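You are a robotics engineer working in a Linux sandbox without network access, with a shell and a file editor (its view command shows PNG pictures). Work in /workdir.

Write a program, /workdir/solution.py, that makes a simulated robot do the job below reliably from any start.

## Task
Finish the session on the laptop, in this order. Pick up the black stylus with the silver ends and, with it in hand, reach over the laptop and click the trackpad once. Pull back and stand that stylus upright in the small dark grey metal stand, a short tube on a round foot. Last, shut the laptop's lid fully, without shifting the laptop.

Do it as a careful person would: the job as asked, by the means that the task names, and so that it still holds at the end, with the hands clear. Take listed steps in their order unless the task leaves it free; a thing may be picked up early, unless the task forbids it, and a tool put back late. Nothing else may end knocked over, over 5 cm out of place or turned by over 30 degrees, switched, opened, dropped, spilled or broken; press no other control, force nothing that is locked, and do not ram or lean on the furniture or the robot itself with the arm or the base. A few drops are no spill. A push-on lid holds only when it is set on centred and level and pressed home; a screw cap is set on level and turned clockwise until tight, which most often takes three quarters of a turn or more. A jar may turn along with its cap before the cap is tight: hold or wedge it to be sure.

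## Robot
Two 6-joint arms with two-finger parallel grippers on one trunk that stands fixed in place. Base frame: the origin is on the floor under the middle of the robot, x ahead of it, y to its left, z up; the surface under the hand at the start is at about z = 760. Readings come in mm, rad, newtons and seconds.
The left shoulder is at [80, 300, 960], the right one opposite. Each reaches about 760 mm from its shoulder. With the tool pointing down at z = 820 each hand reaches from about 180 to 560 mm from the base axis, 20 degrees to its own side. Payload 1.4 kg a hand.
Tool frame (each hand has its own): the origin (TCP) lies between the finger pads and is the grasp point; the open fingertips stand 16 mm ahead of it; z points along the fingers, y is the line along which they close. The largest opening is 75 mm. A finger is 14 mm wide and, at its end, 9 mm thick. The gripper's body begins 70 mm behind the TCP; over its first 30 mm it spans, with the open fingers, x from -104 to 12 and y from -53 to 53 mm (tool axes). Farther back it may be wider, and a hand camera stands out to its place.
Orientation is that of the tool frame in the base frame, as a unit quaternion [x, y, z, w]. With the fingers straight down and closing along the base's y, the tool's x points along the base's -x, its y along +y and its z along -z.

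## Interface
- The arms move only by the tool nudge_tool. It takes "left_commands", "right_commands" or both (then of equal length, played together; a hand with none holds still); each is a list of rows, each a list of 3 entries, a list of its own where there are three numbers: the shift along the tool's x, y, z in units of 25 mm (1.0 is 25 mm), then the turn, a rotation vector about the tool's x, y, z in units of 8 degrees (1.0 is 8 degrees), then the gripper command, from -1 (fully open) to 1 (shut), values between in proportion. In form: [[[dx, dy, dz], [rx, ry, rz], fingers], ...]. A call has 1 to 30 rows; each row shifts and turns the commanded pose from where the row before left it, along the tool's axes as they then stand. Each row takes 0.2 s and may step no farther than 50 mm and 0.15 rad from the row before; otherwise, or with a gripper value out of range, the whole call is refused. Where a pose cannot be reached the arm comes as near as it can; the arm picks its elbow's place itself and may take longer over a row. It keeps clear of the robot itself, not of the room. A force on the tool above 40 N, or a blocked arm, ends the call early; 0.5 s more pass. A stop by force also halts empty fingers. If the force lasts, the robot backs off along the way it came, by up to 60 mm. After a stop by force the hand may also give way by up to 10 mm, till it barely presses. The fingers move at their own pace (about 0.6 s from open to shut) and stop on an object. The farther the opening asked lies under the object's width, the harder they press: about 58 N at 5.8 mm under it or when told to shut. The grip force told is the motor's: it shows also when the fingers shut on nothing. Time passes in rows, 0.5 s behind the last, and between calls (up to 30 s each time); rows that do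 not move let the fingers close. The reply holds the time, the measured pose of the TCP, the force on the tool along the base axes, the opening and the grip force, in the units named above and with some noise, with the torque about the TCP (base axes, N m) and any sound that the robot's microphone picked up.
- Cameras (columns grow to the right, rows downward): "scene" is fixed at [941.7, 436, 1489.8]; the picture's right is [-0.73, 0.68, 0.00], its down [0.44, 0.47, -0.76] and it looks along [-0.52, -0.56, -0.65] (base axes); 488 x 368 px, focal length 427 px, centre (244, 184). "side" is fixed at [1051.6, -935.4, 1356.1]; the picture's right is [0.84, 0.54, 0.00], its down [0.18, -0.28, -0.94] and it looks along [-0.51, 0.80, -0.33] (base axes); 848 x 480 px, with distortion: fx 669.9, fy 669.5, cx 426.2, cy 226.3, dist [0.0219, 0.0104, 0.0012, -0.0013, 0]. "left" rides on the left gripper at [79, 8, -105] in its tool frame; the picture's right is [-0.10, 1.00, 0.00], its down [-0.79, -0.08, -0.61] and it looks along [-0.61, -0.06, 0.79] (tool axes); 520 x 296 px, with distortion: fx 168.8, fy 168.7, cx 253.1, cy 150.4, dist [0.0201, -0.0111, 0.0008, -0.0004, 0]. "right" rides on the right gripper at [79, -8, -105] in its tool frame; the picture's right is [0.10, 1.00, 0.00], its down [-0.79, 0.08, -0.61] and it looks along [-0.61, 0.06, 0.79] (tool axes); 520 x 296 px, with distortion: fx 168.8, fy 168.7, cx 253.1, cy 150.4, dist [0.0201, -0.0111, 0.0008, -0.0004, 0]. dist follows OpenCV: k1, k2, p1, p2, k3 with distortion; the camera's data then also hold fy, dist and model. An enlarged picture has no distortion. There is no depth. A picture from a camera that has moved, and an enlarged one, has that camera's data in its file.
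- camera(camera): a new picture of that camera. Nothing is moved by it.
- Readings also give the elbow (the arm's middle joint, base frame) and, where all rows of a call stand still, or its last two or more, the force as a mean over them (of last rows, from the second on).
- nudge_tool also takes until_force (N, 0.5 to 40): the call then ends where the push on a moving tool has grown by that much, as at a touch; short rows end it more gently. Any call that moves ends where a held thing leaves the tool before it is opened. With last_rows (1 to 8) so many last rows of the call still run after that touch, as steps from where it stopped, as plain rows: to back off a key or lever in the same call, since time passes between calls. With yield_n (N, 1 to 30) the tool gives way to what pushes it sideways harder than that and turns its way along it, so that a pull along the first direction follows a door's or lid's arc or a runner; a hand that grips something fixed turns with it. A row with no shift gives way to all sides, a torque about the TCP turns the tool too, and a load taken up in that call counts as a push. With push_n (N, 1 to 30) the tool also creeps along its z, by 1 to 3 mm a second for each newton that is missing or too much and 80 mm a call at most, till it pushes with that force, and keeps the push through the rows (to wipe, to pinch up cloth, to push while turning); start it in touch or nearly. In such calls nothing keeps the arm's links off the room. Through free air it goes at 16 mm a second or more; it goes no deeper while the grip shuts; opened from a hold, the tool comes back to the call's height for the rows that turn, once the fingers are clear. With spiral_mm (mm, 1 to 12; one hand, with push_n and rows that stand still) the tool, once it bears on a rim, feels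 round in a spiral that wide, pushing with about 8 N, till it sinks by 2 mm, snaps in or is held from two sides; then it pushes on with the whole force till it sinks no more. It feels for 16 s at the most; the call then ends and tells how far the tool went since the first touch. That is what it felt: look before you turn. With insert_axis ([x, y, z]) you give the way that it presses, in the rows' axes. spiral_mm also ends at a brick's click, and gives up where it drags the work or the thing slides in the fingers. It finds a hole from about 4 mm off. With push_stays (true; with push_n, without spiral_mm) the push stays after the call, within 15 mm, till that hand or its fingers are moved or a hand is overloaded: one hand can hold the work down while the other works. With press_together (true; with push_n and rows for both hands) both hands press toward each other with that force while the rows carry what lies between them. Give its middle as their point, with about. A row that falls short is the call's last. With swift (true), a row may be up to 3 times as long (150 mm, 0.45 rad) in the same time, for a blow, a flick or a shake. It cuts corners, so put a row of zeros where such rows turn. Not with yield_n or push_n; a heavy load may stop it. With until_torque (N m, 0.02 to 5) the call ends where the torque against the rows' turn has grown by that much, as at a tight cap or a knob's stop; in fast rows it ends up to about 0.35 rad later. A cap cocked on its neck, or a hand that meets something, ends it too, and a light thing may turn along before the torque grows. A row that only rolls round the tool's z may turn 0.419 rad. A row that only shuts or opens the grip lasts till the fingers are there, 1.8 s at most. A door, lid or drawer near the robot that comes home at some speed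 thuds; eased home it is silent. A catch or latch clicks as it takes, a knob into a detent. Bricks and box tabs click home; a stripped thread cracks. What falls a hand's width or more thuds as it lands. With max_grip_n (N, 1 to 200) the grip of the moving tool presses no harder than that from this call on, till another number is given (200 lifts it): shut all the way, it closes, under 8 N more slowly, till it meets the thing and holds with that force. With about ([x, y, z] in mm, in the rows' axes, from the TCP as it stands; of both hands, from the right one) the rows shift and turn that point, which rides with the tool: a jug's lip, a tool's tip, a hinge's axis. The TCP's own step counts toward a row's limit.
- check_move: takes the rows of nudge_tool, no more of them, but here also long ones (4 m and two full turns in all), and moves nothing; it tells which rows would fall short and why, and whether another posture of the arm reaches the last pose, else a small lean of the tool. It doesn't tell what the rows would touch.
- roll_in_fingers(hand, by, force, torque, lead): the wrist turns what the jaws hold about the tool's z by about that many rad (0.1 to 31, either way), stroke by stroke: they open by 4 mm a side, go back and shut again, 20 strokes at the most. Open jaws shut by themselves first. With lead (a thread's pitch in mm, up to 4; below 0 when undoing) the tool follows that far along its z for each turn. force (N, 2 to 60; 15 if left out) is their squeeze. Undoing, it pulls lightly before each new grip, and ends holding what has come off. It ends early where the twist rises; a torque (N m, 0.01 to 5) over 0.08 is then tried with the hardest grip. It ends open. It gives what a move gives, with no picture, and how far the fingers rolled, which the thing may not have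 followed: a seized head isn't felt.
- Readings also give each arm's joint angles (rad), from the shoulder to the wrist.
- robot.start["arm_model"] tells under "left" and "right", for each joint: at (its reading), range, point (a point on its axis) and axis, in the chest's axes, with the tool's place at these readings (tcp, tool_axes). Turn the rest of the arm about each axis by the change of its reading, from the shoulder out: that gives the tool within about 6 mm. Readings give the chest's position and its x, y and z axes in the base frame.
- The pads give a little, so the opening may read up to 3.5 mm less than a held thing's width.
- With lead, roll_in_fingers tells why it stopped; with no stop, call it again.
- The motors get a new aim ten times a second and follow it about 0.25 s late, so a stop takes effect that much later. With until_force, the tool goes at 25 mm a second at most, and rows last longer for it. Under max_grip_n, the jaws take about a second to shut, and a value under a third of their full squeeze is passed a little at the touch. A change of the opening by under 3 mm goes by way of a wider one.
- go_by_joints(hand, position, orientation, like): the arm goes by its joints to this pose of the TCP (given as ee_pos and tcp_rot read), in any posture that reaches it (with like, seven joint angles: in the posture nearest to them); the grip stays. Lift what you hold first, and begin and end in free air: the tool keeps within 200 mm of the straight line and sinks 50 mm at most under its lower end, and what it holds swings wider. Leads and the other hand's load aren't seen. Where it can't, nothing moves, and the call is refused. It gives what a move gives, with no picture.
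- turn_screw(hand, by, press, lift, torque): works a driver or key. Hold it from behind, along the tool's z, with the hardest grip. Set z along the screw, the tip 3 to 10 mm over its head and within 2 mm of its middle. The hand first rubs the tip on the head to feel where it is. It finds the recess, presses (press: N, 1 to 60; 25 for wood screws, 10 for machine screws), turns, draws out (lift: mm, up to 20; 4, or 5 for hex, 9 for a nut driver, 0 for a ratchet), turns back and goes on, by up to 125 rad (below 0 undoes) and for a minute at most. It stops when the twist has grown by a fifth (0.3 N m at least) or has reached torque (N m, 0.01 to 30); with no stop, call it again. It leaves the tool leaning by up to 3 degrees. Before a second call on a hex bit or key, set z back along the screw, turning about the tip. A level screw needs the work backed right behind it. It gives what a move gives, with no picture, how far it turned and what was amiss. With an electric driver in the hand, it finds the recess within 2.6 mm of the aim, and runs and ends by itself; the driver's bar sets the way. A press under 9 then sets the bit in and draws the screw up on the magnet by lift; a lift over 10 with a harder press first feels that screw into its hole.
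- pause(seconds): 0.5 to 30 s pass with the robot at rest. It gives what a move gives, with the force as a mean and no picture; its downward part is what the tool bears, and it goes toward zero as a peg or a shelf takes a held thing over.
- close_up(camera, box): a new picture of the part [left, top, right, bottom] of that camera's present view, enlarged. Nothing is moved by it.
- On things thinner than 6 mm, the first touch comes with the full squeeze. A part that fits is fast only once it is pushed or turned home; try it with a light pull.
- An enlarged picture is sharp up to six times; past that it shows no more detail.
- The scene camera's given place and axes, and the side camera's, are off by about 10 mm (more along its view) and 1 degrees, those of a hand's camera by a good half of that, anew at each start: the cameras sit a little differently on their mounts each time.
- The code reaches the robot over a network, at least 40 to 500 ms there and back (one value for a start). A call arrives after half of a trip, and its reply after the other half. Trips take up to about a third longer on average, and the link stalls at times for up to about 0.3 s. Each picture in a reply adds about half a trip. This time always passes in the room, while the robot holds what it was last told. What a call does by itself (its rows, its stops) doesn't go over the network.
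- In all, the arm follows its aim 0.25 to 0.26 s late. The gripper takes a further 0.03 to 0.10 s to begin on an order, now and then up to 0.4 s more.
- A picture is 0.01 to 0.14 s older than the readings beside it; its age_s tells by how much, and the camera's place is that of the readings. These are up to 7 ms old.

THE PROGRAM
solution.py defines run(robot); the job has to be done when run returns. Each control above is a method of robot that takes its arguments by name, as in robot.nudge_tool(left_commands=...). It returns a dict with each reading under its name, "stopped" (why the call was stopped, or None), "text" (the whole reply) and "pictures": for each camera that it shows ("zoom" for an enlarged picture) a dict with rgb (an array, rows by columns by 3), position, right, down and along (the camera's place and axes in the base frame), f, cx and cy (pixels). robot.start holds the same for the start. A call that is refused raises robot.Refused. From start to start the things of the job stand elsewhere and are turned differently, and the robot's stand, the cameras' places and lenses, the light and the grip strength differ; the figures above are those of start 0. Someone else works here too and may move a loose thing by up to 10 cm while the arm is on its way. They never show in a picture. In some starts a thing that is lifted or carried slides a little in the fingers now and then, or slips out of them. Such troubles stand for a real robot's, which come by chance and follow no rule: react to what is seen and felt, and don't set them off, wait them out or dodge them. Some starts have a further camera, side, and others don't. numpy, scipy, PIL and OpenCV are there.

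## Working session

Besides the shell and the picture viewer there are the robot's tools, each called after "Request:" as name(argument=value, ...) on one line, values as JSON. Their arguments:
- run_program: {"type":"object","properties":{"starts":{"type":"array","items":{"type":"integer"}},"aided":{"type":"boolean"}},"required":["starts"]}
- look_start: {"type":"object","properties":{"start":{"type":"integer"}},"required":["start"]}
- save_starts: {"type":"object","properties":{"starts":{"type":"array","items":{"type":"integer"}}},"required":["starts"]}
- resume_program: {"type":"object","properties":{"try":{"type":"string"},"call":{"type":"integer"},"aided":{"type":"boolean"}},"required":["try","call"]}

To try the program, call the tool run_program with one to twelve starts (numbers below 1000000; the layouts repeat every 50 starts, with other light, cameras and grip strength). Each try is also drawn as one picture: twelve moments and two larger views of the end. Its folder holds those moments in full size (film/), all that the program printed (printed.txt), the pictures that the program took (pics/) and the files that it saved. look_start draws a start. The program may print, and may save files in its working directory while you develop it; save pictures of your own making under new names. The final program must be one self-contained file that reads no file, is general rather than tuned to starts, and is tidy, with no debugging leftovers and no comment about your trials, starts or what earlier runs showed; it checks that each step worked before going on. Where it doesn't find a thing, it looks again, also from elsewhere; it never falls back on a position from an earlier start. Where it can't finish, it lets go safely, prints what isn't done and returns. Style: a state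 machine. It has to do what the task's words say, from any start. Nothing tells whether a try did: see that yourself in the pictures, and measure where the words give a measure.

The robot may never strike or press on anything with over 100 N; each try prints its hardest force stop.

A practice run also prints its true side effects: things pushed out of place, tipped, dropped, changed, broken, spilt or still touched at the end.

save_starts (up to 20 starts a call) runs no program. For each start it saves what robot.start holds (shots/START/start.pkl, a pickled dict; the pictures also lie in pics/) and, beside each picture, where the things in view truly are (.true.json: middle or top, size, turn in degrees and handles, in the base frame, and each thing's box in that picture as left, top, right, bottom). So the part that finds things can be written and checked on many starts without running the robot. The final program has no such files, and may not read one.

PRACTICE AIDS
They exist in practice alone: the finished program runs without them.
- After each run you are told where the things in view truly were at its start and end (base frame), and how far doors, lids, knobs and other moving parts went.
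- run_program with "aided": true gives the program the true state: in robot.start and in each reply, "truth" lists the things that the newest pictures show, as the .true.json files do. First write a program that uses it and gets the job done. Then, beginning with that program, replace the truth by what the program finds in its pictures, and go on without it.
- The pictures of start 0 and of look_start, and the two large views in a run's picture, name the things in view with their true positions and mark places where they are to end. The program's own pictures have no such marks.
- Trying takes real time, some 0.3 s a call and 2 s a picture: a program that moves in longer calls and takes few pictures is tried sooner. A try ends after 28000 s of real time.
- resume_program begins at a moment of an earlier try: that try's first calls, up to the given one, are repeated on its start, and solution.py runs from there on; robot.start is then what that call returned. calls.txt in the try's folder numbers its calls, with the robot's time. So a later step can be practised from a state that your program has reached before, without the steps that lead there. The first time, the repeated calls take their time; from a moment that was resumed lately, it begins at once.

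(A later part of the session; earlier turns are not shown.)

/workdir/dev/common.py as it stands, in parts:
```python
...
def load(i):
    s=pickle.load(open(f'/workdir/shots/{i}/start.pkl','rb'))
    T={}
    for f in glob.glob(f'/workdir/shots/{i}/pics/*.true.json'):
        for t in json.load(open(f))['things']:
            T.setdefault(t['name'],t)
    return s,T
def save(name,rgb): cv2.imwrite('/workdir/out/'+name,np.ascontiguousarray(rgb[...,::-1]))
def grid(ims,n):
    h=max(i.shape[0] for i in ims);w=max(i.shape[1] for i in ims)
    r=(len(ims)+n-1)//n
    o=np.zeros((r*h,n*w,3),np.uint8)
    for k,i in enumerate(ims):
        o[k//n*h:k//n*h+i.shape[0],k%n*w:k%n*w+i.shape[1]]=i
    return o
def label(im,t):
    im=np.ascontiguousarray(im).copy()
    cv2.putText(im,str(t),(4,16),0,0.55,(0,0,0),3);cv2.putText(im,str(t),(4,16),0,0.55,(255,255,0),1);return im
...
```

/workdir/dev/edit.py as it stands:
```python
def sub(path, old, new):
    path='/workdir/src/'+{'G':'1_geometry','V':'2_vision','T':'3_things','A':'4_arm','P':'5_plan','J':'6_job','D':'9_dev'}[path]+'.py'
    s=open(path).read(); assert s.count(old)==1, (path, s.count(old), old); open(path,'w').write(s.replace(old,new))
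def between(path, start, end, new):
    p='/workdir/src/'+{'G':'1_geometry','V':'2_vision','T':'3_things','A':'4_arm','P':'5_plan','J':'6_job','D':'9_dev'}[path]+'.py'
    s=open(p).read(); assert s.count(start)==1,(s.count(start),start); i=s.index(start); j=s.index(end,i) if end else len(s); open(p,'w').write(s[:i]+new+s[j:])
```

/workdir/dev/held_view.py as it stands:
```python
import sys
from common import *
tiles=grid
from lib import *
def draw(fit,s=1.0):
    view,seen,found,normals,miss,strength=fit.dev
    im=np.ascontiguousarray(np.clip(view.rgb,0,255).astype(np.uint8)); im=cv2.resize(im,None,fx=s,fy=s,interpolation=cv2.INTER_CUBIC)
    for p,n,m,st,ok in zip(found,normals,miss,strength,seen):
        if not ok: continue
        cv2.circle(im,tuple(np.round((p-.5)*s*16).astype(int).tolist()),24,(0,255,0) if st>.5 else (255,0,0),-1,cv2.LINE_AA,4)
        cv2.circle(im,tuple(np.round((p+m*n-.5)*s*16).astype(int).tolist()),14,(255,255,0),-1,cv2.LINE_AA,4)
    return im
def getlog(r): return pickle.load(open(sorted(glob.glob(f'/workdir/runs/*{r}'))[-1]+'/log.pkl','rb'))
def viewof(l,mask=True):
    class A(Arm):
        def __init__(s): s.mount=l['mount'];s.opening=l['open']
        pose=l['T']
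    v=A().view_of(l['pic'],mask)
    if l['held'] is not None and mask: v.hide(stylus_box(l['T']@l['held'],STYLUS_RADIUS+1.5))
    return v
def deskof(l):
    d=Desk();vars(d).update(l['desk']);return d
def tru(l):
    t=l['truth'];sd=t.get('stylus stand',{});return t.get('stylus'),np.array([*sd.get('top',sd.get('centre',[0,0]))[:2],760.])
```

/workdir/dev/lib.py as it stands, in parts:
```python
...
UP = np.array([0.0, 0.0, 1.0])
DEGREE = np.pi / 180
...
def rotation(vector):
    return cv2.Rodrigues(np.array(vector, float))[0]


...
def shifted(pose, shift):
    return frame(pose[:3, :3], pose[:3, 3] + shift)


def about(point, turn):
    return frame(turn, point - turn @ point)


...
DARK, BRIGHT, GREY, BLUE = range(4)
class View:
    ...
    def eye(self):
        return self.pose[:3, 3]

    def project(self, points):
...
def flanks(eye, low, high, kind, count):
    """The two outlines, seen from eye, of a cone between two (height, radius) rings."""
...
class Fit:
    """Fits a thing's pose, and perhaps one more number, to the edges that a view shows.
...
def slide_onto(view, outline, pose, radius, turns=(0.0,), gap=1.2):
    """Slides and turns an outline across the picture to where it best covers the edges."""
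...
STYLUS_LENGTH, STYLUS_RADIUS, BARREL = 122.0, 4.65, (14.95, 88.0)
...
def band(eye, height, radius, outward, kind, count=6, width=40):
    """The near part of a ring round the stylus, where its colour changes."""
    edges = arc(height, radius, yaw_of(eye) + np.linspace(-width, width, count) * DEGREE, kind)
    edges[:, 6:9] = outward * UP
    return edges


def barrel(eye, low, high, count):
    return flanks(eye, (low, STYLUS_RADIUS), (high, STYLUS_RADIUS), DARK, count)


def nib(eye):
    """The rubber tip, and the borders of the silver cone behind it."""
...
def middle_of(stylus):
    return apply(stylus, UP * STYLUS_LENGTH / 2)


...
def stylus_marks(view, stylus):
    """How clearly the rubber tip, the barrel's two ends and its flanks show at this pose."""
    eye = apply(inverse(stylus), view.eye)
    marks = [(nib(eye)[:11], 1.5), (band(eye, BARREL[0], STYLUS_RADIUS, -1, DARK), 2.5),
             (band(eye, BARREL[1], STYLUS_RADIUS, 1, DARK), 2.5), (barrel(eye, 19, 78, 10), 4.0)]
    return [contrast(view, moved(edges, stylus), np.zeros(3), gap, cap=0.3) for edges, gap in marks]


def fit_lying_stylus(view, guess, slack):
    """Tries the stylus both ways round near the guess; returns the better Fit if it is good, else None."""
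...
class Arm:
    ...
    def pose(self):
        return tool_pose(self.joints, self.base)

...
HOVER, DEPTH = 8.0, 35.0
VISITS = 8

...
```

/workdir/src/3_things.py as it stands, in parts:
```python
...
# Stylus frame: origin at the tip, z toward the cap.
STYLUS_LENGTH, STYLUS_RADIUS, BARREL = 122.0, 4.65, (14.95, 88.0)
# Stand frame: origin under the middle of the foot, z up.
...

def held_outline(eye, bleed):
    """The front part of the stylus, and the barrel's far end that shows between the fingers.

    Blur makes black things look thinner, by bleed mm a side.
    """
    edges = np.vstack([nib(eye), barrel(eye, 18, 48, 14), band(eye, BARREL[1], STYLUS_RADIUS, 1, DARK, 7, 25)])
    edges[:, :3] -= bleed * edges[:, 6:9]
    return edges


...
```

Request:
run_program(starts=[29,32,34,35,37,39], aided=true)

```text
start 29: the program ran to its end; ended at 461 s after 278 calls; force stops 0; side effects: none; picture: runs/024_start29/film.png
truly, at the start (base frame, mm): stylus middle [462.0, 287.0, 765.0], turned -148.0 degrees; trackpad middle [435.0, -100.0, 768.0], slid to -0.0 (shut 0.0, open 1.0); stylus stand top [671.0, 217.0, 768.0], turned -67.0 degrees; laptop lid middle [627.0, -100.0, 880.0], turned to 95.7 degrees (shut 0.0, open 105.0); right arrow key middle [492.0, -229.0, 771.0], slid to -0.0 (shut 0.0, open 1.0); right shift key middle [516.0, -217.0, 771.0], slid to -0.0 (shut 0.0, open 1.0); enter key middle [535.0, -221.0, 772.0], slid to -0.0 (shut 0.0, open 1.0); right ctrl key middle [497.0, -171.0, 771.0], slid to -0.0 (shut 0.0, open 1.0); slash key middle [516.0, -186.0, 771.0], slid to -0.0 (shut 0.0, open 1.0); memory card middle [562.0, -258.0, 769.0], turned 0.0 degrees; backslash key middle [554.0, -229.0, 772.0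], slid to -0.0 (shut 0.0, open 1.0); quote key middle [535.0, -195.0, 772.0], slid to -0.0 (shut 0.0, open 1.0); menu key middle [497.0, -152.0, 771.0], slid to -0.0 (shut 0.0, open 1.0); full stop key middle [516.0, -167.0, 771.0], slid to -0.0 (shut 0.0, open 1.0); right bracket key middle [554.0, -210.0, 772.0], slid to -0.0 (shut 0.0, open 1.0); semicolon key middle [535.0, -176.0, 772.0], slid to -0.0 (shut 0.0, open 1.0)
truly, at the end (base frame, mm): stylus middle [633.0, 219.0, 829.0], turned 122.0 degrees; trackpad middle [435.0, -100.0, 768.0], slid to -0.0 (shut 0.0, open 1.0); stylus stand top [635.0, 214.0, 768.0], turned -70.0 degrees; laptop lid middle [498.0, -100.0, 774.0], turned to -0.0 degrees (shut 0.0, open 105.0); down arrow key middle [492.0, -210.0, 771.0], slid to -0.0 (shut 0.0, open 1.0); left arrow key middle [492.0, -190.0, 771.0], slid to -0.0 (shut 0.0, open 1.0); right shift key middle [516.0, -217.0, 771.0], slid to -0.0 (shut 0.0, open 1.0); right ctrl key middle [497.0, -171.0, 771.0], slid to -0.0 (shut 0.0, open 1.0); enter key middle [535.0, -221.0, 772.0], slid to -0.0 (shut 0.0, open 1.0); slash key middle [516.0, -186.0, 771.0], slid to -0.0 (shut 0.0, open 1.0); menu key middle [497.0, -152.0, 771.0], slid to -0.0 (shut 0.0, open 1.0); memory card middle [561.0, -258.0, 769.0], turned 0.0 degrees; quote key middle [535.0, -195.0, 772.0], slid to -0.0 (shut 0.0, open 1.0); backslash key middle [554.0, -229.0, 772.0], slid to -0.0 (shut 0.0, open 1.0); full stop key middle [516.0, -167.0, 771.0], slid to -0.0 (shut 0.0, open 1.0); right bracket key middle [554.0, -210.0, 772.0], slid to -0.0 (shut 0.0, open 1.0)
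truly, parts that move: trackpad slides from 0 (shut) to 1 (open) mm: -0 at the start, -0 to 0.6 on the way, -0 at the end; laptop lid turns from 0 (shut) to 105 (open) degrees: 95.7 at the start, -0 to 95.7 on the way, -0 at the end; right arrow key slides from 0 (shut) to 1 (open) mm: -0 at the start, -0 to -0 on the way, -0 at the end; right shift key slides from 0 (shut) to 1 (open) mm: -0 at the start, -0 to -0 on the way, -0 at the end; enter key slides from 0 (shut) to 1 (open) mm: -0 at the start, -0 to -0 on the way, -0 at the end; right ctrl key slides from 0 (shut) to 1 (open) mm: -0 at the start, -0 to -0 on the way, -0 at the end; slash key slides from 0 (shut) to 1 (open) mm: -0 at the start, -0 to -0 on the way, -0 at the end; backslash key slides from 0 (shut) to 1 (open) mm: -0 at the start, -0 to -0 on the way, -0 at the end
Done.

start 32: the program ran to its end; ended at 467 s after 253 calls; force stops 0; side effects: none; picture: runs/024_start32/film.png
truly, at the start (base frame, mm): stylus middle [418.0, 204.0, 765.0], turned 56.0 degrees; trackpad middle [385.0, -50.0, 768.0], slid to -0.0 (shut 0.0, open 1.0); stylus stand top [543.0, 321.0, 768.0], turned -129.0 degrees; laptop lid middle [577.0, -50.0, 880.0], turned to 95.7 degrees (shut 0.0, open 105.0); right arrow key middle [442.0, -179.0, 771.0], slid to -0.0 (shut 0.0, open 1.0); stylus stand middle [543.0, 321.0, 785.0], turned -129.0 degrees; down arrow key middle [442.0, -160.0, 771.0], slid to -0.0 (shut 0.0, open 1.0); right shift key middle [466.0, -167.0, 771.0], slid to -0.0 (shut 0.0, open 1.0); up arrow key middle [451.0, -160.0, 771.0], slid to -0.0 (shut 0.0, open 1.0); enter key middle [485.0, -171.0, 772.0], slid to -0.0 (shut 0.0, open 1.0); backslash key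 middle [504.0, -179.0, 772.0], slid to -0.0 (shut 0.0, open 1.0); left arrow key middle [442.0, -140.0, 771.0], slid to -0.0 (shut 0.0, open 1.0); right bracket key middle [504.0, -160.0, 772.0], slid to -0.0 (shut 0.0, open 1.0); quote key middle [485.0, -145.0, 772.0], slid to -0.0 (shut 0.0, open 1.0); backspace key middle [524.0, -174.0, 773.0], slid to -0.0 (shut 0.0, open 1.0); slash key middle [466.0, -136.0, 771.0], slid to -0.0 (shut 0.0, open 1.0)
truly, at the end (base frame, mm): stylus middle [520.0, 315.0, 829.0], turned 157.0 degrees; trackpad middle [385.0, -50.0, 768.0], slid to -0.0 (shut 0.0, open 1.0); stylus stand top [524.0, 312.0, 768.0], turned -131.0 degrees; laptop lid middle [448.0, -50.0, 774.0], turned to -0.0 degrees (shut 0.0, open 105.0); stylus stand middle [524.0, 312.0, 785.0], turned -131.0 degrees; down arrow key middle [442.0, -160.0, 771.0], slid to -0.0 (shut 0.0, open 1.0); right shift key middle [466.0, -167.0, 771.0], slid to -0.0 (shut 0.0, open 1.0); left arrow key middle [442.0, -140.0, 771.0], slid to -0.0 (shut 0.0, open 1.0); enter key middle [485.0, -171.0, 772.0], slid to -0.0 (shut 0.0, open 1.0); memory card middle [511.0, -208.0, 769.0], turned 0.0 degrees; backslash key middle [504.0, -179.0, 772.0], slid to -0.0 (shut 0.0, open 1.0); slash key middle [466.0, -136.0, 771.0], slid to -0.0 (shut 0.0, open 1.0); right ctrl key middle [447.0, -121.0, 771.0], slid to -0.0 (shut 0.0, open 1.0); quote key middle [485.0, -145.0, 772.0], slid to -0.0 (shut 0.0, open 1.0); right bracket key middle [504.0, -160.0, 772.0], slid to -0.0 (shut 0.0, open 1.0); flash drive middle [538.0, -211.0, 769.0], turned 0.0 degrees
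truly, parts that move: trackpad slides from 0 (shut) to 1 (open) mm: -0 at the start, -0 to 0.6 on the way, -0 at the end; laptop lid turns from 0 (shut) to 105 (open) degrees: 95.7 at the start, -0 to 95.7 on the way, -0 at the end; right arrow key slides from 0 (shut) to 1 (open) mm: -0 at the start, -0 to -0 on the way, -0 at the end; down arrow key slides from 0 (shut) to 1 (open) mm: -0 at the start, -0 to -0 on the way, -0 at the end; right shift key slides from 0 (shut) to 1 (open) mm: -0 at the start, -0 to -0 on the way, -0 at the end; up arrow key slides from 0 (shut) to 1 (open) mm: -0 at the start, -0 to -0 on the way, -0 at the end; enter key slides from 0 (shut) to 1 (open) mm: -0 at the start, -0 to -0 on the way, -0 at the end; backslash key slides from 0 (shut) to 1 (open) mm: -0 at the start, -0 to -0 on the way, -0 at the end
Done.

start 34: the program ran to its end; ended at 221 s after 141 calls; force stops 0; side effects: none; picture: runs/024_start34/film.png
truly, at the start (base frame, mm): stylus middle [350.0, 168.0, 765.0], turned 170.0 degrees; trackpad middle [435.0, -100.0, 768.0], slid to -0.0 (shut 0.0, open 1.0); stylus stand top [547.0, 256.0, 768.0], turned -92.0 degrees; laptop lid middle [627.0, -100.0, 880.0], turned to 95.7 degrees (shut 0.0, open 105.0); right arrow key middle [492.0, -229.0, 771.0], slid to -0.0 (shut 0.0, open 1.0); down arrow key middle [492.0, -210.0, 771.0], slid to -0.0 (shut 0.0, open 1.0); up arrow key middle [501.0, -210.0, 771.0], slid to -0.0 (shut 0.0, open 1.0); right shift key middle [516.0, -217.0, 771.0], slid to -0.0 (shut 0.0, open 1.0); left arrow key middle [492.0, -190.0, 771.0], slid to -0.0 (shut 0.0, open 1.0); stylus stand middle [547.0, 256.0, 785.0], turned -92.0 degrees; enter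 key middle [535.0, -221.0, 772.0], slid to -0.0 (shut 0.0, open 1.0); right ctrl key middle [497.0, -171.0, 771.0], slid to -0.0 (shut 0.0, open 1.0); slash key middle [516.0, -186.0, 771.0], slid to -0.0 (shut 0.0, open 1.0); memory card middle [562.0, -258.0, 769.0], turned 0.0 degrees; backslash key middle [554.0, -229.0, 772.0], slid to -0.0 (shut 0.0, open 1.0); quote key middle [535.0, -195.0, 772.0], slid to -0.0 (shut 0.0, open 1.0)
truly, at the end (base frame, mm): stylus middle [346.0, 132.0, 764.0], turned 59.0 degrees; trackpad middle [435.0, -100.0, 768.0], slid to -0.0 (shut 0.0, open 1.0); stylus stand top [547.0, 256.0, 768.0], turned -92.0 degrees; laptop lid middle [627.0, -100.0, 880.0], turned to 95.7 degrees (shut 0.0, open 105.0); right arrow key middle [492.0, -229.0, 771.0], slid to -0.0 (shut 0.0, open 1.0); down arrow key middle [492.0, -210.0, 771.0], slid to -0.0 (shut 0.0, open 1.0); up arrow key middle [501.0, -210.0, 771.0], slid to -0.0 (shut 0.0, open 1.0); left arrow key middle [492.0, -190.0, 771.0], slid to -0.0 (shut 0.0, open 1.0); right shift key middle [516.0, -217.0, 771.0], slid to -0.0 (shut 0.0, open 1.0); stylus stand middle [547.0, 256.0, 785.0], turned -92.0 degrees; right ctrl key middle [497.0, -171.0, 771.0], slid to -0.0 (shut 0.0, open 1.0); enter key middle [535.0, -221.0, 772.0], slid to -0.0 (shut 0.0, open 1.0); menu key middle [497.0, -152.0, 771.0], slid to -0.0 (shut 0.0, open 1.0); right alt key middle [497.0, -133.0, 771.0], slid to -0.0 (shut 0.0, open 1.0); backspace key middle [574.0, -224.0, 773.0], slid to -0.0 (shut 0.0, open 1.0); letter m key middle [516.0, -129.0, 771.0], slid to -0.0 (shut 0.0, open 1.0)
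truly, parts that move: trackpad slides from 0 (shut) to 1 (open) mm: -0 at the start, -0 to -0 on the way, -0 at the end; laptop lid turns from 0 (shut) to 105 (open) degrees: 95.7 at the start, 95.7 to 95.7 on the way, 95.7 at the end; right arrow key slides from 0 (shut) to 1 (open) mm: -0 at the start, -0 to -0 on the way, -0 at the end; down arrow key slides from 0 (shut) to 1 (open) mm: -0 at the start, -0 to -0 on the way, -0 at the end; up arrow key slides from 0 (shut) to 1 (open) mm: -0 at the start, -0 to -0 on the way, -0 at the end; right shift key slides from 0 (shut) to 1 (open) mm: -0 at the start, -0 to -0 on the way, -0 at the end; left arrow key slides from 0 (shut) to 1 (open) mm: -0 at the start, -0 to -0 on the way, -0 at the end; enter key slides from 0 (shut) to 1 (open) mm: -0 at the start, -0 to -0 on the way, -0 at the end
click: the stylus is not between the fingers
pick_up: the stylus is not where it was
pick_up: the stylus is not where it was
pick_up: the stylus is not where it was
pick_up: the stylus is not where it was
pick_up: the stylus is not where it was
Not done: the trackpad is not clicked; the stylus is not in its stand; the lid is not shut

start 35: the program ran to its end; ended at 268 s after 153 calls; force stops 0; side effects: none; picture: runs/024_start35/film.png
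truly, at the start (base frame, mm): stylus middle [475.0, 254.0, 765.0], turned 141.0 degrees; trackpad middle [485.0, -150.0, 768.0], slid to -0.0 (shut 0.0, open 1.0); stylus stand top [638.0, 239.0, 768.0], turned -37.0 degrees; laptop lid middle [677.0, -150.0, 880.0], turned to 95.7 degrees (shut 0.0, open 105.0); down arrow key middle [542.0, -260.0, 771.0], slid to -0.0 (shut 0.0, open 1.0); left arrow key middle [542.0, -240.0, 771.0], slid to -0.0 (shut 0.0, open 1.0); right ctrl key middle [547.0, -221.0, 771.0], slid to -0.0 (shut 0.0, open 1.0); right shift key middle [566.0, -267.0, 771.0], slid to -0.0 (shut 0.0, open 1.0); menu key middle [547.0, -202.0, 771.0], slid to -0.0 (shut 0.0, open 1.0); slash key middle [566.0, -236.0, 771.0], slid to -0.0 (shut 0.0, open 1.0); full stop key middle [566.0, -217.0, 771.0], slid to -0.0 (shut 0.0, open 1.0); right alt key middle [547.0, -183.0, 771.0], slid to -0.0 (shut 0.0, open 1.0); enter key middle [585.0, -271.0, 772.0], slid to -0.0 (shut 0.0, open 1.0); quote key middle [585.0, -245.0, 772.0], slid to -0.0 (shut 0.0, open 1.0); comma key middle [566.0, -198.0, 771.0], slid to -0.0 (shut 0.0, open 1.0); semicolon key middle [585.0, -226.0, 772.0], slid to -0.0 (shut 0.0, open 1.0)
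truly, at the end (base frame, mm): stylus middle [635.0, 241.0, 829.0], turned 86.0 degrees; trackpad middle [485.0, -150.0, 768.0], slid to -0.0 (shut 0.0, open 1.0); stylus stand top [638.0, 239.0, 768.0], turned -37.0 degrees; laptop lid middle [548.0, -150.0, 774.0], turned to -0.0 degrees (shut 0.0, open 105.0); right alt key middle [547.0, -183.0, 771.0], slid to -0.0 (shut 0.0, open 1.0); memory card middle [611.0, -308.0, 769.0], turned 0.0 degrees; space bar middle [547.0, -126.0, 771.0], slid to -0.0 (shut 0.0, open 1.0); laptop middle [550.0, -150.0, 767.0], turned -90.0 degrees; letter b key middle [566.0, -140.0, 771.0], slid to -0.0 (shut 0.0, open 1.0); flash drive middle [638.0, -311.0, 769.0], turned 0.0 degrees; letter v key middle [566.0, -121.0, 771.0], slid to -0.0 (shut 0.0, open 1.0); stylus stand middle [638.0, 239.0, 785.0], turned -37.0 degrees; letter c key middle [566.0, -102.0, 771.0], slid to -0.0 (shut 0.0, open 1.0); letter f key middle [585.0, -112.0, 772.0], slid to -0.0 (shut 0.0, open 1.0); left alt key middle [547.0, -69.0, 771.0], slid to -0.0 (shut 0.0, open 1.0); letter x key middle [566.0, -83.0, 771.0], slid to -0.0 (shut 0.0, open 1.0)
truly, parts that move: trackpad slides from 0 (shut) to 1 (open) mm: -0 at the start, -0 to 0.6 on the way, -0 at the end; laptop lid turns from 0 (shut) to 105 (open) degrees: 95.7 at the start, -0 to 95.7 on the way, -0 at the end; down arrow key slides from 0 (shut) to 1 (open) mm: -0 at the start, -0 to -0 on the way, -0 at the end; left arrow key slides from 0 (shut) to 1 (open) mm: -0 at the start, -0 to -0 on the way, -0 at the end; right ctrl key slides from 0 (shut) to 1 (open) mm: -0 at the start, -0 to -0 on the way, -0 at the end; right shift key slides from 0 (shut) to 1 (open) mm: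 -0 at the start, -0 to -0 on the way, -0 at the end; menu key slides from 0 (shut) to 1 (open) mm: -0 at the start, -0 to -0 on the way, -0 at the end; slash key slides from 0 (shut) to 1 (open) mm: -0 at the start, -0 to -0 on the way, -0 at the end
stow: the stylus is not between the fingers
Done.

start 37: the program ran to its end; ended at 348 s after 191 calls; force stops 0; side effects: none; picture: runs/024_start37/film.png
truly, at the start (base frame, mm): stylus middle [346.0, 297.0, 765.0], turned 13.0 degrees; trackpad middle [385.0, -100.0, 768.0], slid to -0.0 (shut 0.0, open 1.0); stylus stand top [639.0, 222.0, 768.0], turned 54.0 degrees; laptop lid middle [577.0, -100.0, 880.0], turned to 95.7 degrees (shut 0.0, open 105.0); right arrow key middle [442.0, -229.0, 771.0], slid to -0.0 (shut 0.0, open 1.0); down arrow key middle [442.0, -210.0, 771.0], slid to -0.0 (shut 0.0, open 1.0); up arrow key middle [451.0, -210.0, 771.0], slid to -0.0 (shut 0.0, open 1.0); right shift key middle [466.0, -217.0, 771.0], slid to -0.0 (shut 0.0, open 1.0); enter key middle [485.0, -221.0, 772.0], slid to -0.0 (shut 0.0, open 1.0); left arrow key middle [442.0, -190.0, 771.0], slid to -0.0 (shut 0.0, open 1.0); memory card middle [512.0, -258.0, 769.0], turned 0.0 degrees; backslash key middle [504.0, -229.0, 772.0], slid to -0.0 (shut 0.0, open 1.0); slash key middle [466.0, -186.0, 771.0], slid to -0.0 (shut 0.0, open 1.0); quote key middle [485.0, -195.0, 772.0], slid to -0.0 (shut 0.0, open 1.0); right ctrl key middle [447.0, -171.0, 771.0], slid to -0.0 (shut 0.0, open 1.0); right bracket key middle [504.0, -210.0, 772.0], slid to -0.0 (shut 0.0, open 1.0)
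truly, at the end (base frame, mm): stylus middle [623.0, 213.0, 829.0], turned -71.0 degrees; trackpad middle [385.0, -100.0, 768.0], slid to -0.0 (shut 0.0, open 1.0); stylus stand top [624.0, 213.0, 768.0], turned 54.0 degrees; laptop lid middle [448.0, -100.0, 774.0], turned to -0.0 degrees (shut 0.0, open 105.0); right shift key middle [466.0, -217.0, 771.0], slid to -0.0 (shut 0.0, open 1.0); memory card middle [511.0, -258.0, 769.0], turned 0.0 degrees; flash drive middle [538.0, -261.0, 769.0], turned 0.0 degrees; computer mouse middle [575.0, -460.0, 779.0], turned 6.0 degrees; laptop middle [450.0, -100.0, 767.0], turned -90.0 degrees; space bar middle [447.0, -76.0, 771.0], slid to -0.0 (shut 0.0, open 1.0); stylus stand middle [624.0, 213.0, 785.0], turned 54.0 degrees; folded glasses middle [528.0, 620.0, 781.0], turned -86.0 degrees; left ctrl key middle [447.0, 24.0, 771.0], slid to -0.0 (shut 0.0, open 1.0); power bank middle [615.0, 520.0, 772.0], turned -90.0 degrees; left alt key middle [447.0, -19.0, 771.0], slid to -0.0 (shut 0.0, open 1.0); left shift key middle [466.0, 17.0, 771.0], slid to -0.0 (shut 0.0, open 1.0)
truly, parts that move: trackpad slides from 0 (shut) to 1 (open) mm: -0 at the start, -0 to 0.6 on the way, -0 at the end; laptop lid turns from 0 (shut) to 105 (open) degrees: 95.7 at the start, -0 to 95.7 on the way, -0 at the end; right arrow key slides from 0 (shut) to 1 (open) mm: -0 at the start, -0 to -0 on the way, -0 at the end; down arrow key slides from 0 (shut) to 1 (open) mm: -0 at the start, -0 to -0 on the way, -0 at the end; up arrow key slides from 0 (shut) to 1 (open) mm: -0 at the start, -0 to -0 on the way, -0 at the end; right shift key slides from 0 (shut) to 1 (open) mm: -0 at the start, -0 to -0 on the way, -0 at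 the end; enter key slides from 0 (shut) to 1 (open) mm: -0 at the start, -0 to -0 on the way, -0 at the end; left arrow key slides from 0 (shut) to 1 (open) mm: -0 at the start, -0 to -0 on the way, -0 at the end
stow: the stylus does not go in
stow: the stylus is not seen in the fingers
pick_up: the stylus is not where it was
Done.

start 39: the program ran to its end; ended at 268 s after 141 calls; force stops 0; side effects: none; picture: runs/024_start39/film.png
truly, at the start (base frame, mm): stylus middle [351.0, 266.0, 765.0], turned -168.0 degrees; trackpad middle [435.0, -50.0, 768.0], slid to -0.0 (shut 0.0, open 1.0); stylus stand top [685.0, 183.0, 768.0], turned 117.0 degrees; laptop lid middle [627.0, -50.0, 880.0], turned to 95.7 degrees (shut 0.0, open 105.0); right arrow key middle [492.0, -179.0, 771.0], slid to -0.0 (shut 0.0, open 1.0); down arrow key middle [492.0, -160.0, 771.0], slid to -0.0 (shut 0.0, open 1.0); up arrow key middle [501.0, -160.0, 771.0], slid to -0.0 (shut 0.0, open 1.0); right shift key middle [516.0, -167.0, 771.0], slid to -0.0 (shut 0.0, open 1.0); left arrow key middle [492.0, -140.0, 771.0], slid to -0.0 (shut 0.0, open 1.0); enter key middle [535.0, -171.0, 772.0], slid to -0.0 (shut 0.0, open 1.0); memory card middle [562.0, -208.0, 769.0], turned 0.0 degrees; backslash key middle [554.0, -179.0, 772.0], slid to -0.0 (shut 0.0, open 1.0); slash key middle [516.0, -136.0, 771.0], slid to -0.0 (shut 0.0, open 1.0); right ctrl key middle [497.0, -121.0, 771.0], slid to -0.0 (shut 0.0, open 1.0); quote key middle [535.0, -145.0, 772.0], slid to -0.0 (shut 0.0, open 1.0); right bracket key middle [554.0, -160.0, 772.0], slid to -0.0 (shut 0.0, open 1.0)
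truly, at the end (base frame, mm): stylus middle [686.0, 183.0, 829.0], turned -123.0 degrees; trackpad middle [435.0, -50.0, 768.0], slid to -0.0 (shut 0.0, open 1.0); stylus stand top [687.0, 182.0, 768.0], turned 117.0 degrees; laptop lid middle [498.0, -50.0, 774.0], turned to -0.0 degrees (shut 0.0, open 105.0); right shift key middle [516.0, -167.0, 771.0], slid to -0.0 (shut 0.0, open 1.0); memory card middle [561.0, -208.0, 769.0], turned 0.0 degrees; flash drive middle [588.0, -211.0, 769.0], turned 0.0 degrees; computer mouse middle [625.0, -410.0, 779.0], turned 6.0 degrees; left ctrl key middle [497.0, 74.0, 771.0], slid to -0.0 (shut 0.0, open 1.0); right alt key middle [497.0, -83.0, 771.0], slid to -0.0 (shut 0.0, open 1.0); left shift key middle [516.0, 67.0, 771.0], slid to -0.0 (shut 0.0, open 1.0); fn key middle [497.0, 50.0, 771.0], slid to -0.0 (shut 0.0, open 1.0); caps lock key middle [535.0, 71.0, 772.0], slid to -0.0 (shut 0.0, open 1.0); letter n key middle [516.0, -60.0, 771.0], slid to -0.0 (shut 0.0, open 1.0); tab key middle [554.0, 74.0, 772.0], slid to -0.0 (shut 0.0, open 1.0); left alt key middle [497.0, 31.0, 771.0], slid to -0.0 (shut 0.0, open 1.0)
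truly, parts that move: trackpad slides from 0 (shut) to 1 (open) mm: -0 at the start, -0 to 0.6 on the way, -0 at the end; laptop lid turns from 0 (shut) to 105 (open) degrees: 95.7 at the start, -0 to 95.7 on the way, -0 at the end; right arrow key slides from 0 (shut) to 1 (open) mm: -0 at the start, -0 to -0 on the way, -0 at the end; down arrow key slides from 0 (shut) to 1 (open) mm: -0 at the start, -0 to -0 on the way, -0 at the end; up arrow key slides from 0 (shut) to 1 (open) mm: -0 at the start, -0 to -0 on the way, -0 at the end; right shift key slides from 0 (shut) to 1 (open) mm: -0 at the start, -0 to -0 on the way, -0 at the end; left arrow key slides from 0 (shut) to 1 (open) mm: -0 at the start, -0 to -0 on the way, -0 at the end; enter key slides from 0 (shut) to 1 (open) mm: -0 at the start, -0 to -0 on the way, -0 at the end
stow: the stand is not where it was
Done.
```

```bash
cd /workdir; for s in 29 32; do grep -E 'REPEAT| lag ' runs/024_start$s/trace.txt | tr -d '[]' | awk '/REPEAT/{printf "\n%s: ", $4; p=0; next}{if($6<-9) printf "%.1f,%.1f@%.0f%s ", $4,$5,$6,($7>p?"!":""); p=$7; st=$(NF-1)","$NF; if(st!=ps) printf "<%s> ", st; ps=st}' | cut -c1-260; echo; done; grep -vE 'settle|down|ways|laptop' runs/024_start34/trace.txt | tail -34 | cut -c1-130; cat dev/sheet.py
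```

```text
0: <671.0,217.0> 0.9,-0.4@-10 1.3,-0.6@-12 0.9,-0.5@-15 -0.8,-0.2@-20 -0.7,-0.2@-25 -0.2,-0.3@-30 -1.0,-0.0@-36 
1: <665.0,217.0> 0.2,-0.9@-12 0.4,0.6@-17 0.3,-0.5@-22 0.4,-0.5@-27 0.4,-0.5@-31 0.2,-0.6@-34 <664.0,217.0> 0.2,-0.3@-38 
2: <657.0,218.0> 0.6,-0.0@-15 2.2,-0.1@-18 <658.0,217.0> 0.4,-1.4@-19! 0.6,-1.2@-19! -2.4,-0.2@-26 -2.5,-0.0@-34 -2.7,0.3@-44 <657.0,217.0> 
3: <652.0,218.0> -1.8,-1.6@-10 -1.0,-0.2@-19 0.6,-0.8@-25 1.1,-1.0@-32 <653.0,217.0> 0.7,-0.3@-36 
4: <650.0,217.0> -0.5,-0.3@-11 0.1,-0.3@-16 0.4,-0.5@-23 0.3,-0.6@-29 0.2,-0.9@-35 0.1,-0.0@-41 
5: <646.0,217.0> 0.5,-0.1@-14 1.8,-1.2@-18 <647.0,216.0> 1.0,-0.9@-19! <649.0,216.0> -1.9,-0.2@-27 -2.5,-0.7@-37 
6: <642.0,215.0> 0.5,-0.4@-10 0.3,-0.5@-16 0.1,-0.1@-21 0.4,-0.5@-25 -0.0,-0.3@-31 -0.1,-0.4@-36 <635.0,214.0> 0.1,-0.9@-15 -0.5,0.2@-20 -0.3,-0.3@-27 -0.4,-0.3@-34 0.2,-1.1@-41 


0: <543.0,321.0> -0.5,0.2@-15 0.4,-0.3@-21 0.8,-0.5@-27 -0.2,-0.1@-33 -0.2,0.2@-40 
1: <540.0,320.0> 0.1,-1.2@-13 0.8,-0.8@-17 1.2,-0.6@-20 -0.3,0.2@-24 -0.4,0.3@-29 0.0,0.4@-35 -0.4,0.1@-39 
2: <536.0,319.0> 0.1,-0.4@-13 0.4,-0.4@-17 1.5,-1.3@-18! <537.0,319.0> -2.3,-0.9@-26 <535.0,318.0> -2.9,-0.9@-34 -3.1,0.3@-43 
3: <532.0,317.0> 1.0,-0.8@-12 0.8,0.3@-18 0.9,0.1@-24 0.7,0.3@-29 -0.4,0.3@-34 -1.4,0.1@-41 
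4: <530.0,316.0> 0.7,-1.4@-13 0.6,0.3@-18 0.9,-1.7@-18! <531.0,316.0> -1.7,-0.9@-23 <529.0,315.0> -2.3,-0.8@-30 -2.9,-0.7@-38 
5: <526.0,315.0> 0.2,1.1@-9 0.6,-0.4@-15 <526.0,314.0> 1.4,-0.3@-18 <527.0,314.0> 1.3,-0.8@-19! <529.0,314.0> -2.8,-0.5@-25 <527.0,313.0> -2.9,-0.9@-33 -2.5,-0.3@-42 
6: <526.0,313.0> -0.2,-1.0@-11 0.6,-0.5@-15 0.2,-0.0@-20 0.1,-0.2@-24 -0.3,-0.2@-29 -0.5,-0.1@-34 -0.4,-0.1@-40 <525.0,313.0> <524.0,312.0> -0.3,0.2@-11 1.4,-0.9@-17 0.6,-0.1@-21 0.8,0.4@-26 -0.0,0.2@-32 0.5,0.2@-38 

79 p24 stylus [416.0 -51.4 770.6] err [10.0 2.6 -1.4] yaw 180.55 tilt -1.17 0.82
79 p24 == pick_up t=118
82 p25 stylus None None
82 p25 == recover t=126
83 p25 == search t=128
86 p27 stylus None None
87 p28 stylus None None
88 p29 stylus [416.6 -51.6 770.4] err [10.6 2.4 -1.6] yaw 180.54 tilt -1.13 0.78
88 p29 == pick_up t=131
91 p30 stylus None None
91 p30 == recover t=139
92 p30 == search t=141
95 p32 stylus None None
96 p33 stylus None None
97 p34 stylus None None
98 p35 stylus [415.3 -51.5 770.2] err [9.3 2.5 -1.8] yaw 180.58 tilt -1.12 0.79
98 p35 == pick_up t=144
101 p36 stylus None None
101 p36 == recover t=152
102 p36 == search t=154
105 p38 stylus None None
106 p39 stylus None None
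107 p40 stylus [414.9 -50.3 770.8] err [8.9 3.7 -1.2] yaw 180.43 tilt -0.81 0.78
107 p40 == pick_up t=158
110 p41 stylus None None
110 p41 == recover t=166
111 p41 == search t=168
114 p43 stylus None None
115 p44 stylus None None
116 p45 stylus None None
117 p46 stylus [415.7 -49.6 772.0] err [9.7 4.4 -0.0] yaw 180.43 tilt -0.76 0.78
117 p46 == pick_up t=171
120 p47 stylus [413.3 -51.5 775.0] err [7.3 2.5 3.0] yaw 180.16 tilt -0.80 0.84
123 p48 stylus [413.3 -52.0 776.2] err [7.3 2.0 4.2] yaw 180.19 tilt -0.78 0.80
import sys
from common import *
run=sorted(glob.glob('/workdir/runs/*'+sys.argv[1]+'*'))[-1]
L=pickle.load(open(run+'/log.pkl','rb'));idx=[int(a) for a in sys.argv[2:]]
n=min(4,len(idx)) if len(idx)!=6 else 3
save('a.png',grid([label(cv2.resize(L[i]['pic']['rgb'],(440,250),interpolation=cv2.INTER_AREA),f"{i} {L[i]['state']}") for i in idx],n))
```

```bash
cd /workdir/dev; python3 sheet.py 024_start34 24 25 30 36 47 48; cd ..; grep -E 'ways' runs/024_start34/trace.txt | grep -E ' p(24|25|30|36|41|47|48) '; grep -vE 'settle|ways|laptop' runs/024_start34/trace.txt | tail -12 | cut -c1-130; grep -E '^(==|.*(==|UPSET|held|TEXT|stylus))' runs/024_start37/trace.txt | sed -n '/UPSET/,$p' | head -24 | cut -c1-150
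```

```text
79 p24 ways 1.72 1.32 1.00 0.59 1.00 1.00 1.00
82 p25 ways 1.34 1.31 1.00 0.43 1.00 -0.15 0.99
91 p30 ways 1.35 1.31 1.00 0.41 1.00 -0.08 0.99
101 p36 ways 1.34 1.32 1.00 0.38 1.00 -0.07 0.99
110 p41 ways 1.34 1.32 1.00 0.42 1.00 -0.03 0.98
120 p47 ways 1.72 1.32 1.00 0.56 1.00 1.00 0.97
123 p48 ways 1.67 1.28 1.00 0.54 1.00 1.00 0.95
116 p45 stylus None None
117 p46 stylus [415.7 -49.6 772.0] err [9.7 4.4 -0.0] yaw 180.43 tilt -0.76 0.78
117 p46 == pick_up t=171
120 p47 stylus [413.3 -51.5 775.0] err [7.3 2.5 3.0] yaw 180.16 tilt -0.80 0.84
123 p48 stylus [413.3 -52.0 776.2] err [7.3 2.0 4.2] yaw 180.19 tilt -0.78 0.80
128 p48 == lay_down t=196
132 p48 down 3 [0.5 -0.4 2.9] F [0.8 0.9 2.0] z 782.26
133 p48 down 0 [0.1 -0.9 -0.6] F [0.9 1.3 1.9] z 778.75
134 p48 down -3 [0.0 -1.1 -1.1] F [1.5 -0.2 3.4] z 778.25
135 p48 down -6 [0.1 -1.3 -1.6] F [-0.2 0.7 5.9] z 777.75
136 p48 down -9 [0.2 -1.4 -2.0] F [-0.7 1.8 9.1] z 777.35
137 p48 down ease [0.2 -1.3 -1.5] F [-2.0 1.6 0.7] z 777.85
62 p28 UPSET drop_hover
81 p36 == recover t=151
83 p36 == stow t=154
86 p38 held tip [61.4 -1.5 38.2] pinch 15.44 65.47 lean 20.34 err [0.5 2.5 52.1] open 12.30 0.59 1.00 0.03
88 p40 held tip [75.1 -1.7 46.8] pinch 14.66 81.67 lean 23.14 err [0.7 2.4 36.2] open 12.30 0.68 1.00 0.08
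95 p43 held tip [71.9 -2.4 40.7] pinch 16.35 75.95 lean 18.68 err [9.8 -2.2 39.8] open 12.30 0.57 1.00 -0.07
97 p45 held tip [70.1 -1.7 41.8] pinch 17.09 74.31 lean 19.40 err [10.7 -3.1 41.1] open 12.30 0.56 1.00 0.01
97 p45 == recover t=172
99 p45 == lay_down t=178
110 p45 == pick_up t=204
113 p46 stylus None None
113 p46 == recover t=207
114 p46 == search t=210
117 p48 stylus [469.1 241.7 763.5] err [-3.9 1.7 -1.5] yaw 3.23 tilt 0.53 0.44
117 p48 == pick_up t=213
120 p49 stylus [465.0 238.9 762.2] err [-8.0 -1.1 -2.8] yaw -0.52 tilt -1.48 0.96
123 p50 stylus [465.0 238.6 762.7] err [-8.0 -1.4 -2.3] yaw -0.42 tilt -1.74 0.97
135 p52 held tip [58.8 2.2 40.7] pinch 15.87 63.86 lean 22.91 err [-7.0 0.4 -2.6] open 8.30 1.00 1.00 0.07
135 p52 == stow t=244
138 p54 held tip [59.0 1.9 40.2] pinch 15.73 63.87 lean 22.53 err [-0.6 1.1 1.9] open 8.10 1.00 1.00 0.11
143 p57 held tip [59.0 1.9 40.1] pinch 15.72 63.87 lean 22.47 err [-0.7 -1.2 2.3] open 8.10 0.98 1.00 0.11
148 p60 held tip [59.0 1.9 40.0] pinch 15.70 63.88 lean 22.40 err [0.0 -0.7 2.2] open 8.10 0.98 1.00 0.11
161 p65 == let_go t=285
163 p65 == check_standing t=290
```

View /workdir/out/a.png

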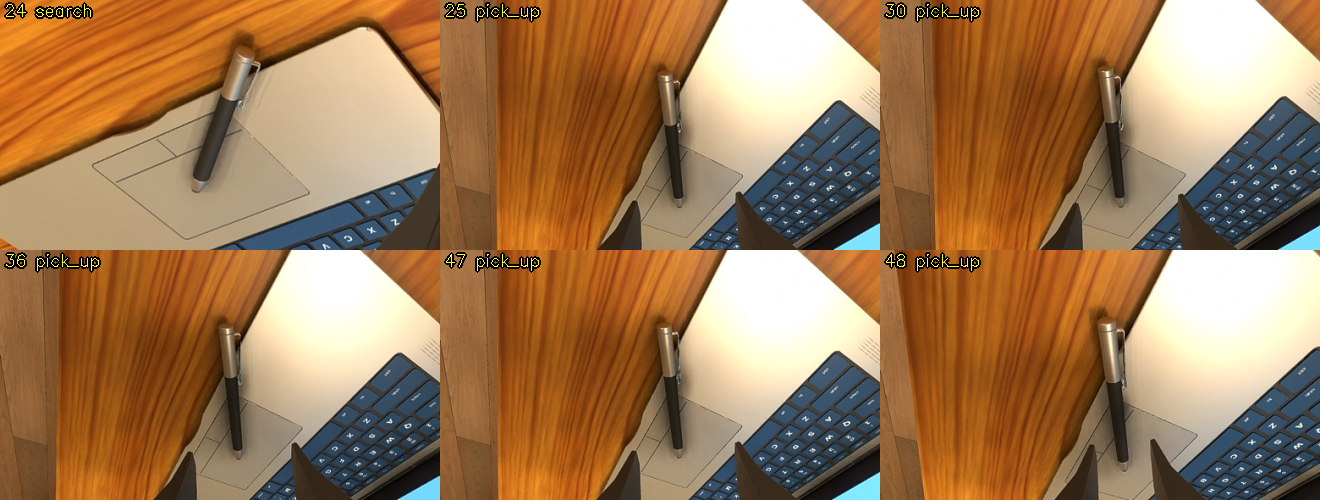

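```bash
cd /workdir/dev; cat > lying2.py <<'E'
from held_view import *
import lib
L=getlog('024_start34');ims=[]
for i in (25,47):
    l=L[i];v=viewof(l);g=l['desk']['stylus'];middle=UP*61
    s=slide_onto(v,lying_outline,g,22,np.arange(-6,7,3)*DEGREE,1.8)
    for re in ((6,),(6,4,3,2,1.2,.8)):
        f=Fit(v,lying_outline,s,[10,10,10,.1,.06,1e-4],re,pivot=middle);print(i,middle_of(g),middle_of(s),middle_of(f.pose),f.support,stylus_marks(v,f.pose),np.linalg.norm(middle_of(f.pose)-v.eye))
        im=draw(f,2.0);h,w=im.shape[:2];c=v.project(middle_of(f.pose))*2;x=int(c[0]);ims.append(im[:,x-130:x+130])
save('a.png',np.hstack(ims))
E
python3 lying2.py
```

```text
25 [415.99933689 -51.40471639 770.6174764 ] [414.0177315  -54.50578314 771.85708321] [415.54046347 -55.49138555 770.54937785] 0.7783545860877403 [np.float64(0.6180138154463335), np.float64(1.0), np.float64(0.9518990516662598), np.float64(0.9888095855712891)] 212.85937062384232
25 [415.99933689 -51.40471639 770.6174764 ] [414.0177315  -54.50578314 771.85708321] [415.38896878 -55.11688417 771.91624872] 0.7675542978140024 [np.float64(0.43230100111527875), np.float64(1.0), np.float64(-0.14611876010894775), np.float64(0.9876474380493164)] 211.50997948668083
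47 [415.72369174 -49.6315746  771.9529477 ] [413.72561482 -52.72608486 773.18245772] [414.44110672 -53.49188884 772.73070434] 0.7136756896972656 [np.float64(0.55700514533303), np.float64(1.0), np.float64(1.0), np.float64(0.9753010749816895)] 210.8235739878695
47 [415.72369174 -49.6315746  771.9529477 ] [413.72561482 -52.72608486 773.18245772] [413.29425906 -51.49926875 774.96042085] 0.8415298461914062 [np.float64(0.5625247955322266), np.float64(1.0), np.float64(1.0), np.float64(0.9679390907287597)] 207.6790581897287
```

View /workdir/out/a.png

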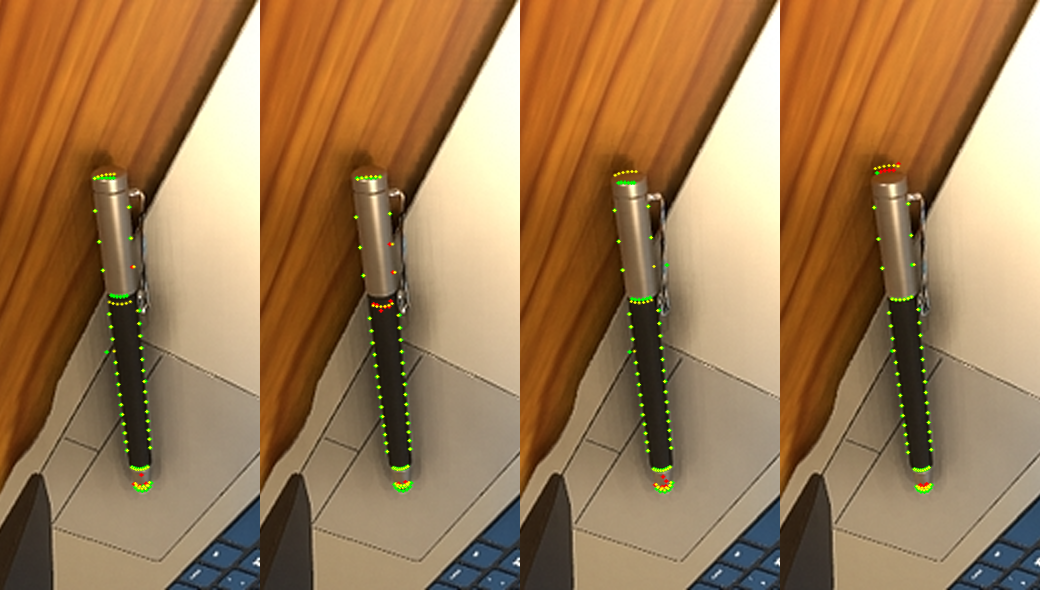

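```bash
cd /workdir/dev; cat > lying3.py <<'E'
from held_view import *
import lib,sys
from multiprocessing import Pool
data=[]
for r in sorted(glob.glob('/workdir/runs/02[1-4]_*')):
    L=pickle.load(open(r+'/log.pkl','rb'))
    for i,l in enumerate(L[:-1]):
        if l['state']=='pick_up' and l['held'] is None and l['desk']['stylus'] is not None and l['open']>50 or (l['state']=='search' and L[i+1]['state']=='pick_up' and l['desk']['stylus'] is None and l['pic']['f']>250):
            g=L[i+1]['desk']['stylus']
            if g is None: g=l['desk']['stylus']
            if g is not None: data.append((r[-11:],i,l,g))
def mk(nb,ne):
    def o(eye,_extra=0.):
        end = band(eye * [-1, -1, 1] if eye[2] > STYLUS_LENGTH else eye, STYLUS_LENGTH, 4.8, 1, GREY,max(ne,1))[:ne]
        return np.vstack([nib(eye), barrel(eye, 19, 84, 14), band(eye, BARREL[1], STYLUS_RADIUS, 1, DARK,nb),flanks(eye, (92, 4.8), (118, 4.8), GREY, 3), end])
    return o
def one(a):
    k,nb,ne=a;r,i,l,g=data[k];lib.lying_outline=mk(nb,ne);v=viewof(l);rng=np.random.default_rng(k);out=[]
    for t in range(4):
        gg=shifted(about(middle_of(g),rotation(UP*rng.normal()*2*DEGREE))@g,rng.normal(size=3)*[4,4,5])
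        f=lib.fit_lying_stylus(v,gg,22 if l['state']=='pick_up' else 10)
        out.append(np.r_[middle_of(f.pose)-middle_of(g),f.support] if f and f.pose[:3,2]@g[:3,2]>0 else np.full(4,np.nan))
    return np.array(out)
if __name__=='__main__':
  np.set_printoptions(precision=2,suppress=True);print(len(data));pk=np.array([d[2]['state']=='pick_up' for d in data])
  with Pool(2) as p:
    for nb,ne in((6,6),(10,3),(10,0)):
        o=np.array(p.map(one,[(k,nb,ne) for k in range(len(data))]))
        for name,m in(('pick',pk),('search',~pk)):
            x=o[m];sc=np.linalg.norm(x[...,:3]-np.nanmedian(x[...,:3],1,keepdims=True),axis=2)
            print(nb,ne,name,'fail',np.isnan(x[...,0]).sum(),'of',x[...,0].size,'mean',np.nanmean(x,(0,1)),'sd',np.nanstd(x,(0,1)),'scatter>1.5:',(sc>1.5).sum())
        print('   ',[(data[k][0],data[k][1],int(n)) for k,n in enumerate(np.isnan(o[...,0]).sum(1)) if n])
E
time python3 lying3.py 2>&1 | grep -v -i warn | cut -c1-400
```

```text
66
  x=o[m];sc=np.linalg.norm(x[...,:3]-np.nanmedian(x[...,:3],1,keepdims=True),axis=2)
6 6 pick fail 17 of 188 mean [-0.16 -0.03  0.42  0.92] sd [0.74 0.42 1.35 0.11] scatter>1.5: 4
6 6 search fail 2 of 76 mean [0.02 0.3  0.11 0.77] sd [1.45 1.36 2.41 0.1 ] scatter>1.5: 27
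    [('022_start23', 11, 2), ('024_start34', 20, 1), ('024_start34', 25, 3), ('024_start34', 30, 2), ('024_start34', 36, 3), ('024_start34', 41, 2), ('024_start34', 47, 2), ('024_start37', 46, 4)]
10 3 pick fail 5 of 188 mean [-0.48 -0.04  1.19  0.91] sd [1.03 0.51 1.79 0.1 ] scatter>1.5: 12
10 3 search fail 0 of 76 mean [-0.35  0.51  0.88  0.8 ] sd [1.22 1.21 1.92 0.11] scatter>1.5: 24
    [('024_start34', 36, 1), ('024_start37', 46, 4)]
10 0 pick fail 4 of 188 mean [-0.57  0.    1.57  0.92] sd [1.07 0.54 1.76 0.09] scatter>1.5: 10
10 0 search fail 0 of 76 mean [-0.43  0.51  1.    0.84] sd [1.15 1.2  1.82 0.11] scatter>1.5: 23
    [('024_start37', 46, 4)]
real	1m39.529s
user	3m2.679s
sys	0m0.481s
```

```bash
cd /workdir/dev; python3 - <<'E'
from edit import *
sub('T','4.65, (14.95, 88.0)','4.65, (15.05, 88.3)')
between('T','''    end = band(eye * [-1, -1, 1]''','''def held_outline''','''    return np.vstack([nib(eye), barrel(eye, 19, 84, 14), band(eye, BARREL[1], STYLUS_RADIUS, 1, DARK, 10),
                      flanks(eye, (92, 4.8), (118, 4.8), GREY, 3)])


''')
sub('J','VISITS = 8','VISITS = 12')
E
python3 - <<'E'
import glob,json,pickle,numpy as np,collections
P=collections.defaultdict(set)
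for f in glob.glob('/workdir/shots/*/pics/*.true.json'):
    d=json.load(open(f)); d=d if isinstance(d,list) else d.get('things',d.get('truth',[]))
    for t in d:
        if 'key' not in t['name']: P[t['name']].add(tuple(t.get('centre',t.get('top',[0,0,0])))+tuple(t.get('size',())))
for r in glob.glob('/workdir/runs/02[1-4]*/log.pkl'):
    for k,t in pickle.load(open(r,'rb'))[-1]['truth'].items():
        if not k.startswith(('stylus','laptop')): P[k].add(tuple(t.get('centre',t.get('top',[0,0,0])))+tuple(t.get('size',())))
for k,v in P.items():
    n=min(len(x) for x in v);a=np.array([x[:n] for x in v]);print(k,len(a),a.min(0),a.max(0))
E
python3 - <<'E'
from common import *
ims=[label(cv2.resize(cv2.imread(f'/workdir/shots/{i}/pics/000_left.png')[...,::-1].copy(),(390,222)),str(i)) for i in (2,5,9,14,21,25,29,32,33,37,38,39)]
save('a.png',grid(ims,4))
E
```

```text
stylus 40 [280.  99. 765. 122.  14.   9.] [635. 380. 765. 122.  14.   9.]
trackpad 9 [ 385. -150.  768.] [485. -50. 768.]
stylus stand 53 [460.  33. 768.  19.  19.] [753. 345. 785.  48.  48.]
laptop lid 9 [ 577. -150.  880.] [677. -50. 880.]
memory card 10 [ 511. -308.  769.   24.    2.   32.] [ 612. -208.  769.   24.    2.   32.]
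flash drive 4 [ 539. -261.  769.   15.    7.   21.] [ 589. -211.  769.   15.    7.   21.]
charging cord 8 [673. 334. 762.] [773. 434. 762.]
charging plug 6 [750. 276. 764.   9.   8.  32.] [850. 376. 764.   9.   8.  32.]
power bank 7 [615. 470. 772. 150.  75.  24.] [715. 570. 772. 150.  75.  24.]
space bar 8 [ 447. -126.  771.] [547. -26. 771.]
folded glasses 4 [528. 570. 781. 138.  50.  41.] [628. 670. 781. 138.  50.  41.]
computer mouse 1 [ 625. -410.  779.   63.  112.   38.] [ 625. -410.  779.   63.  112.   38.]
```

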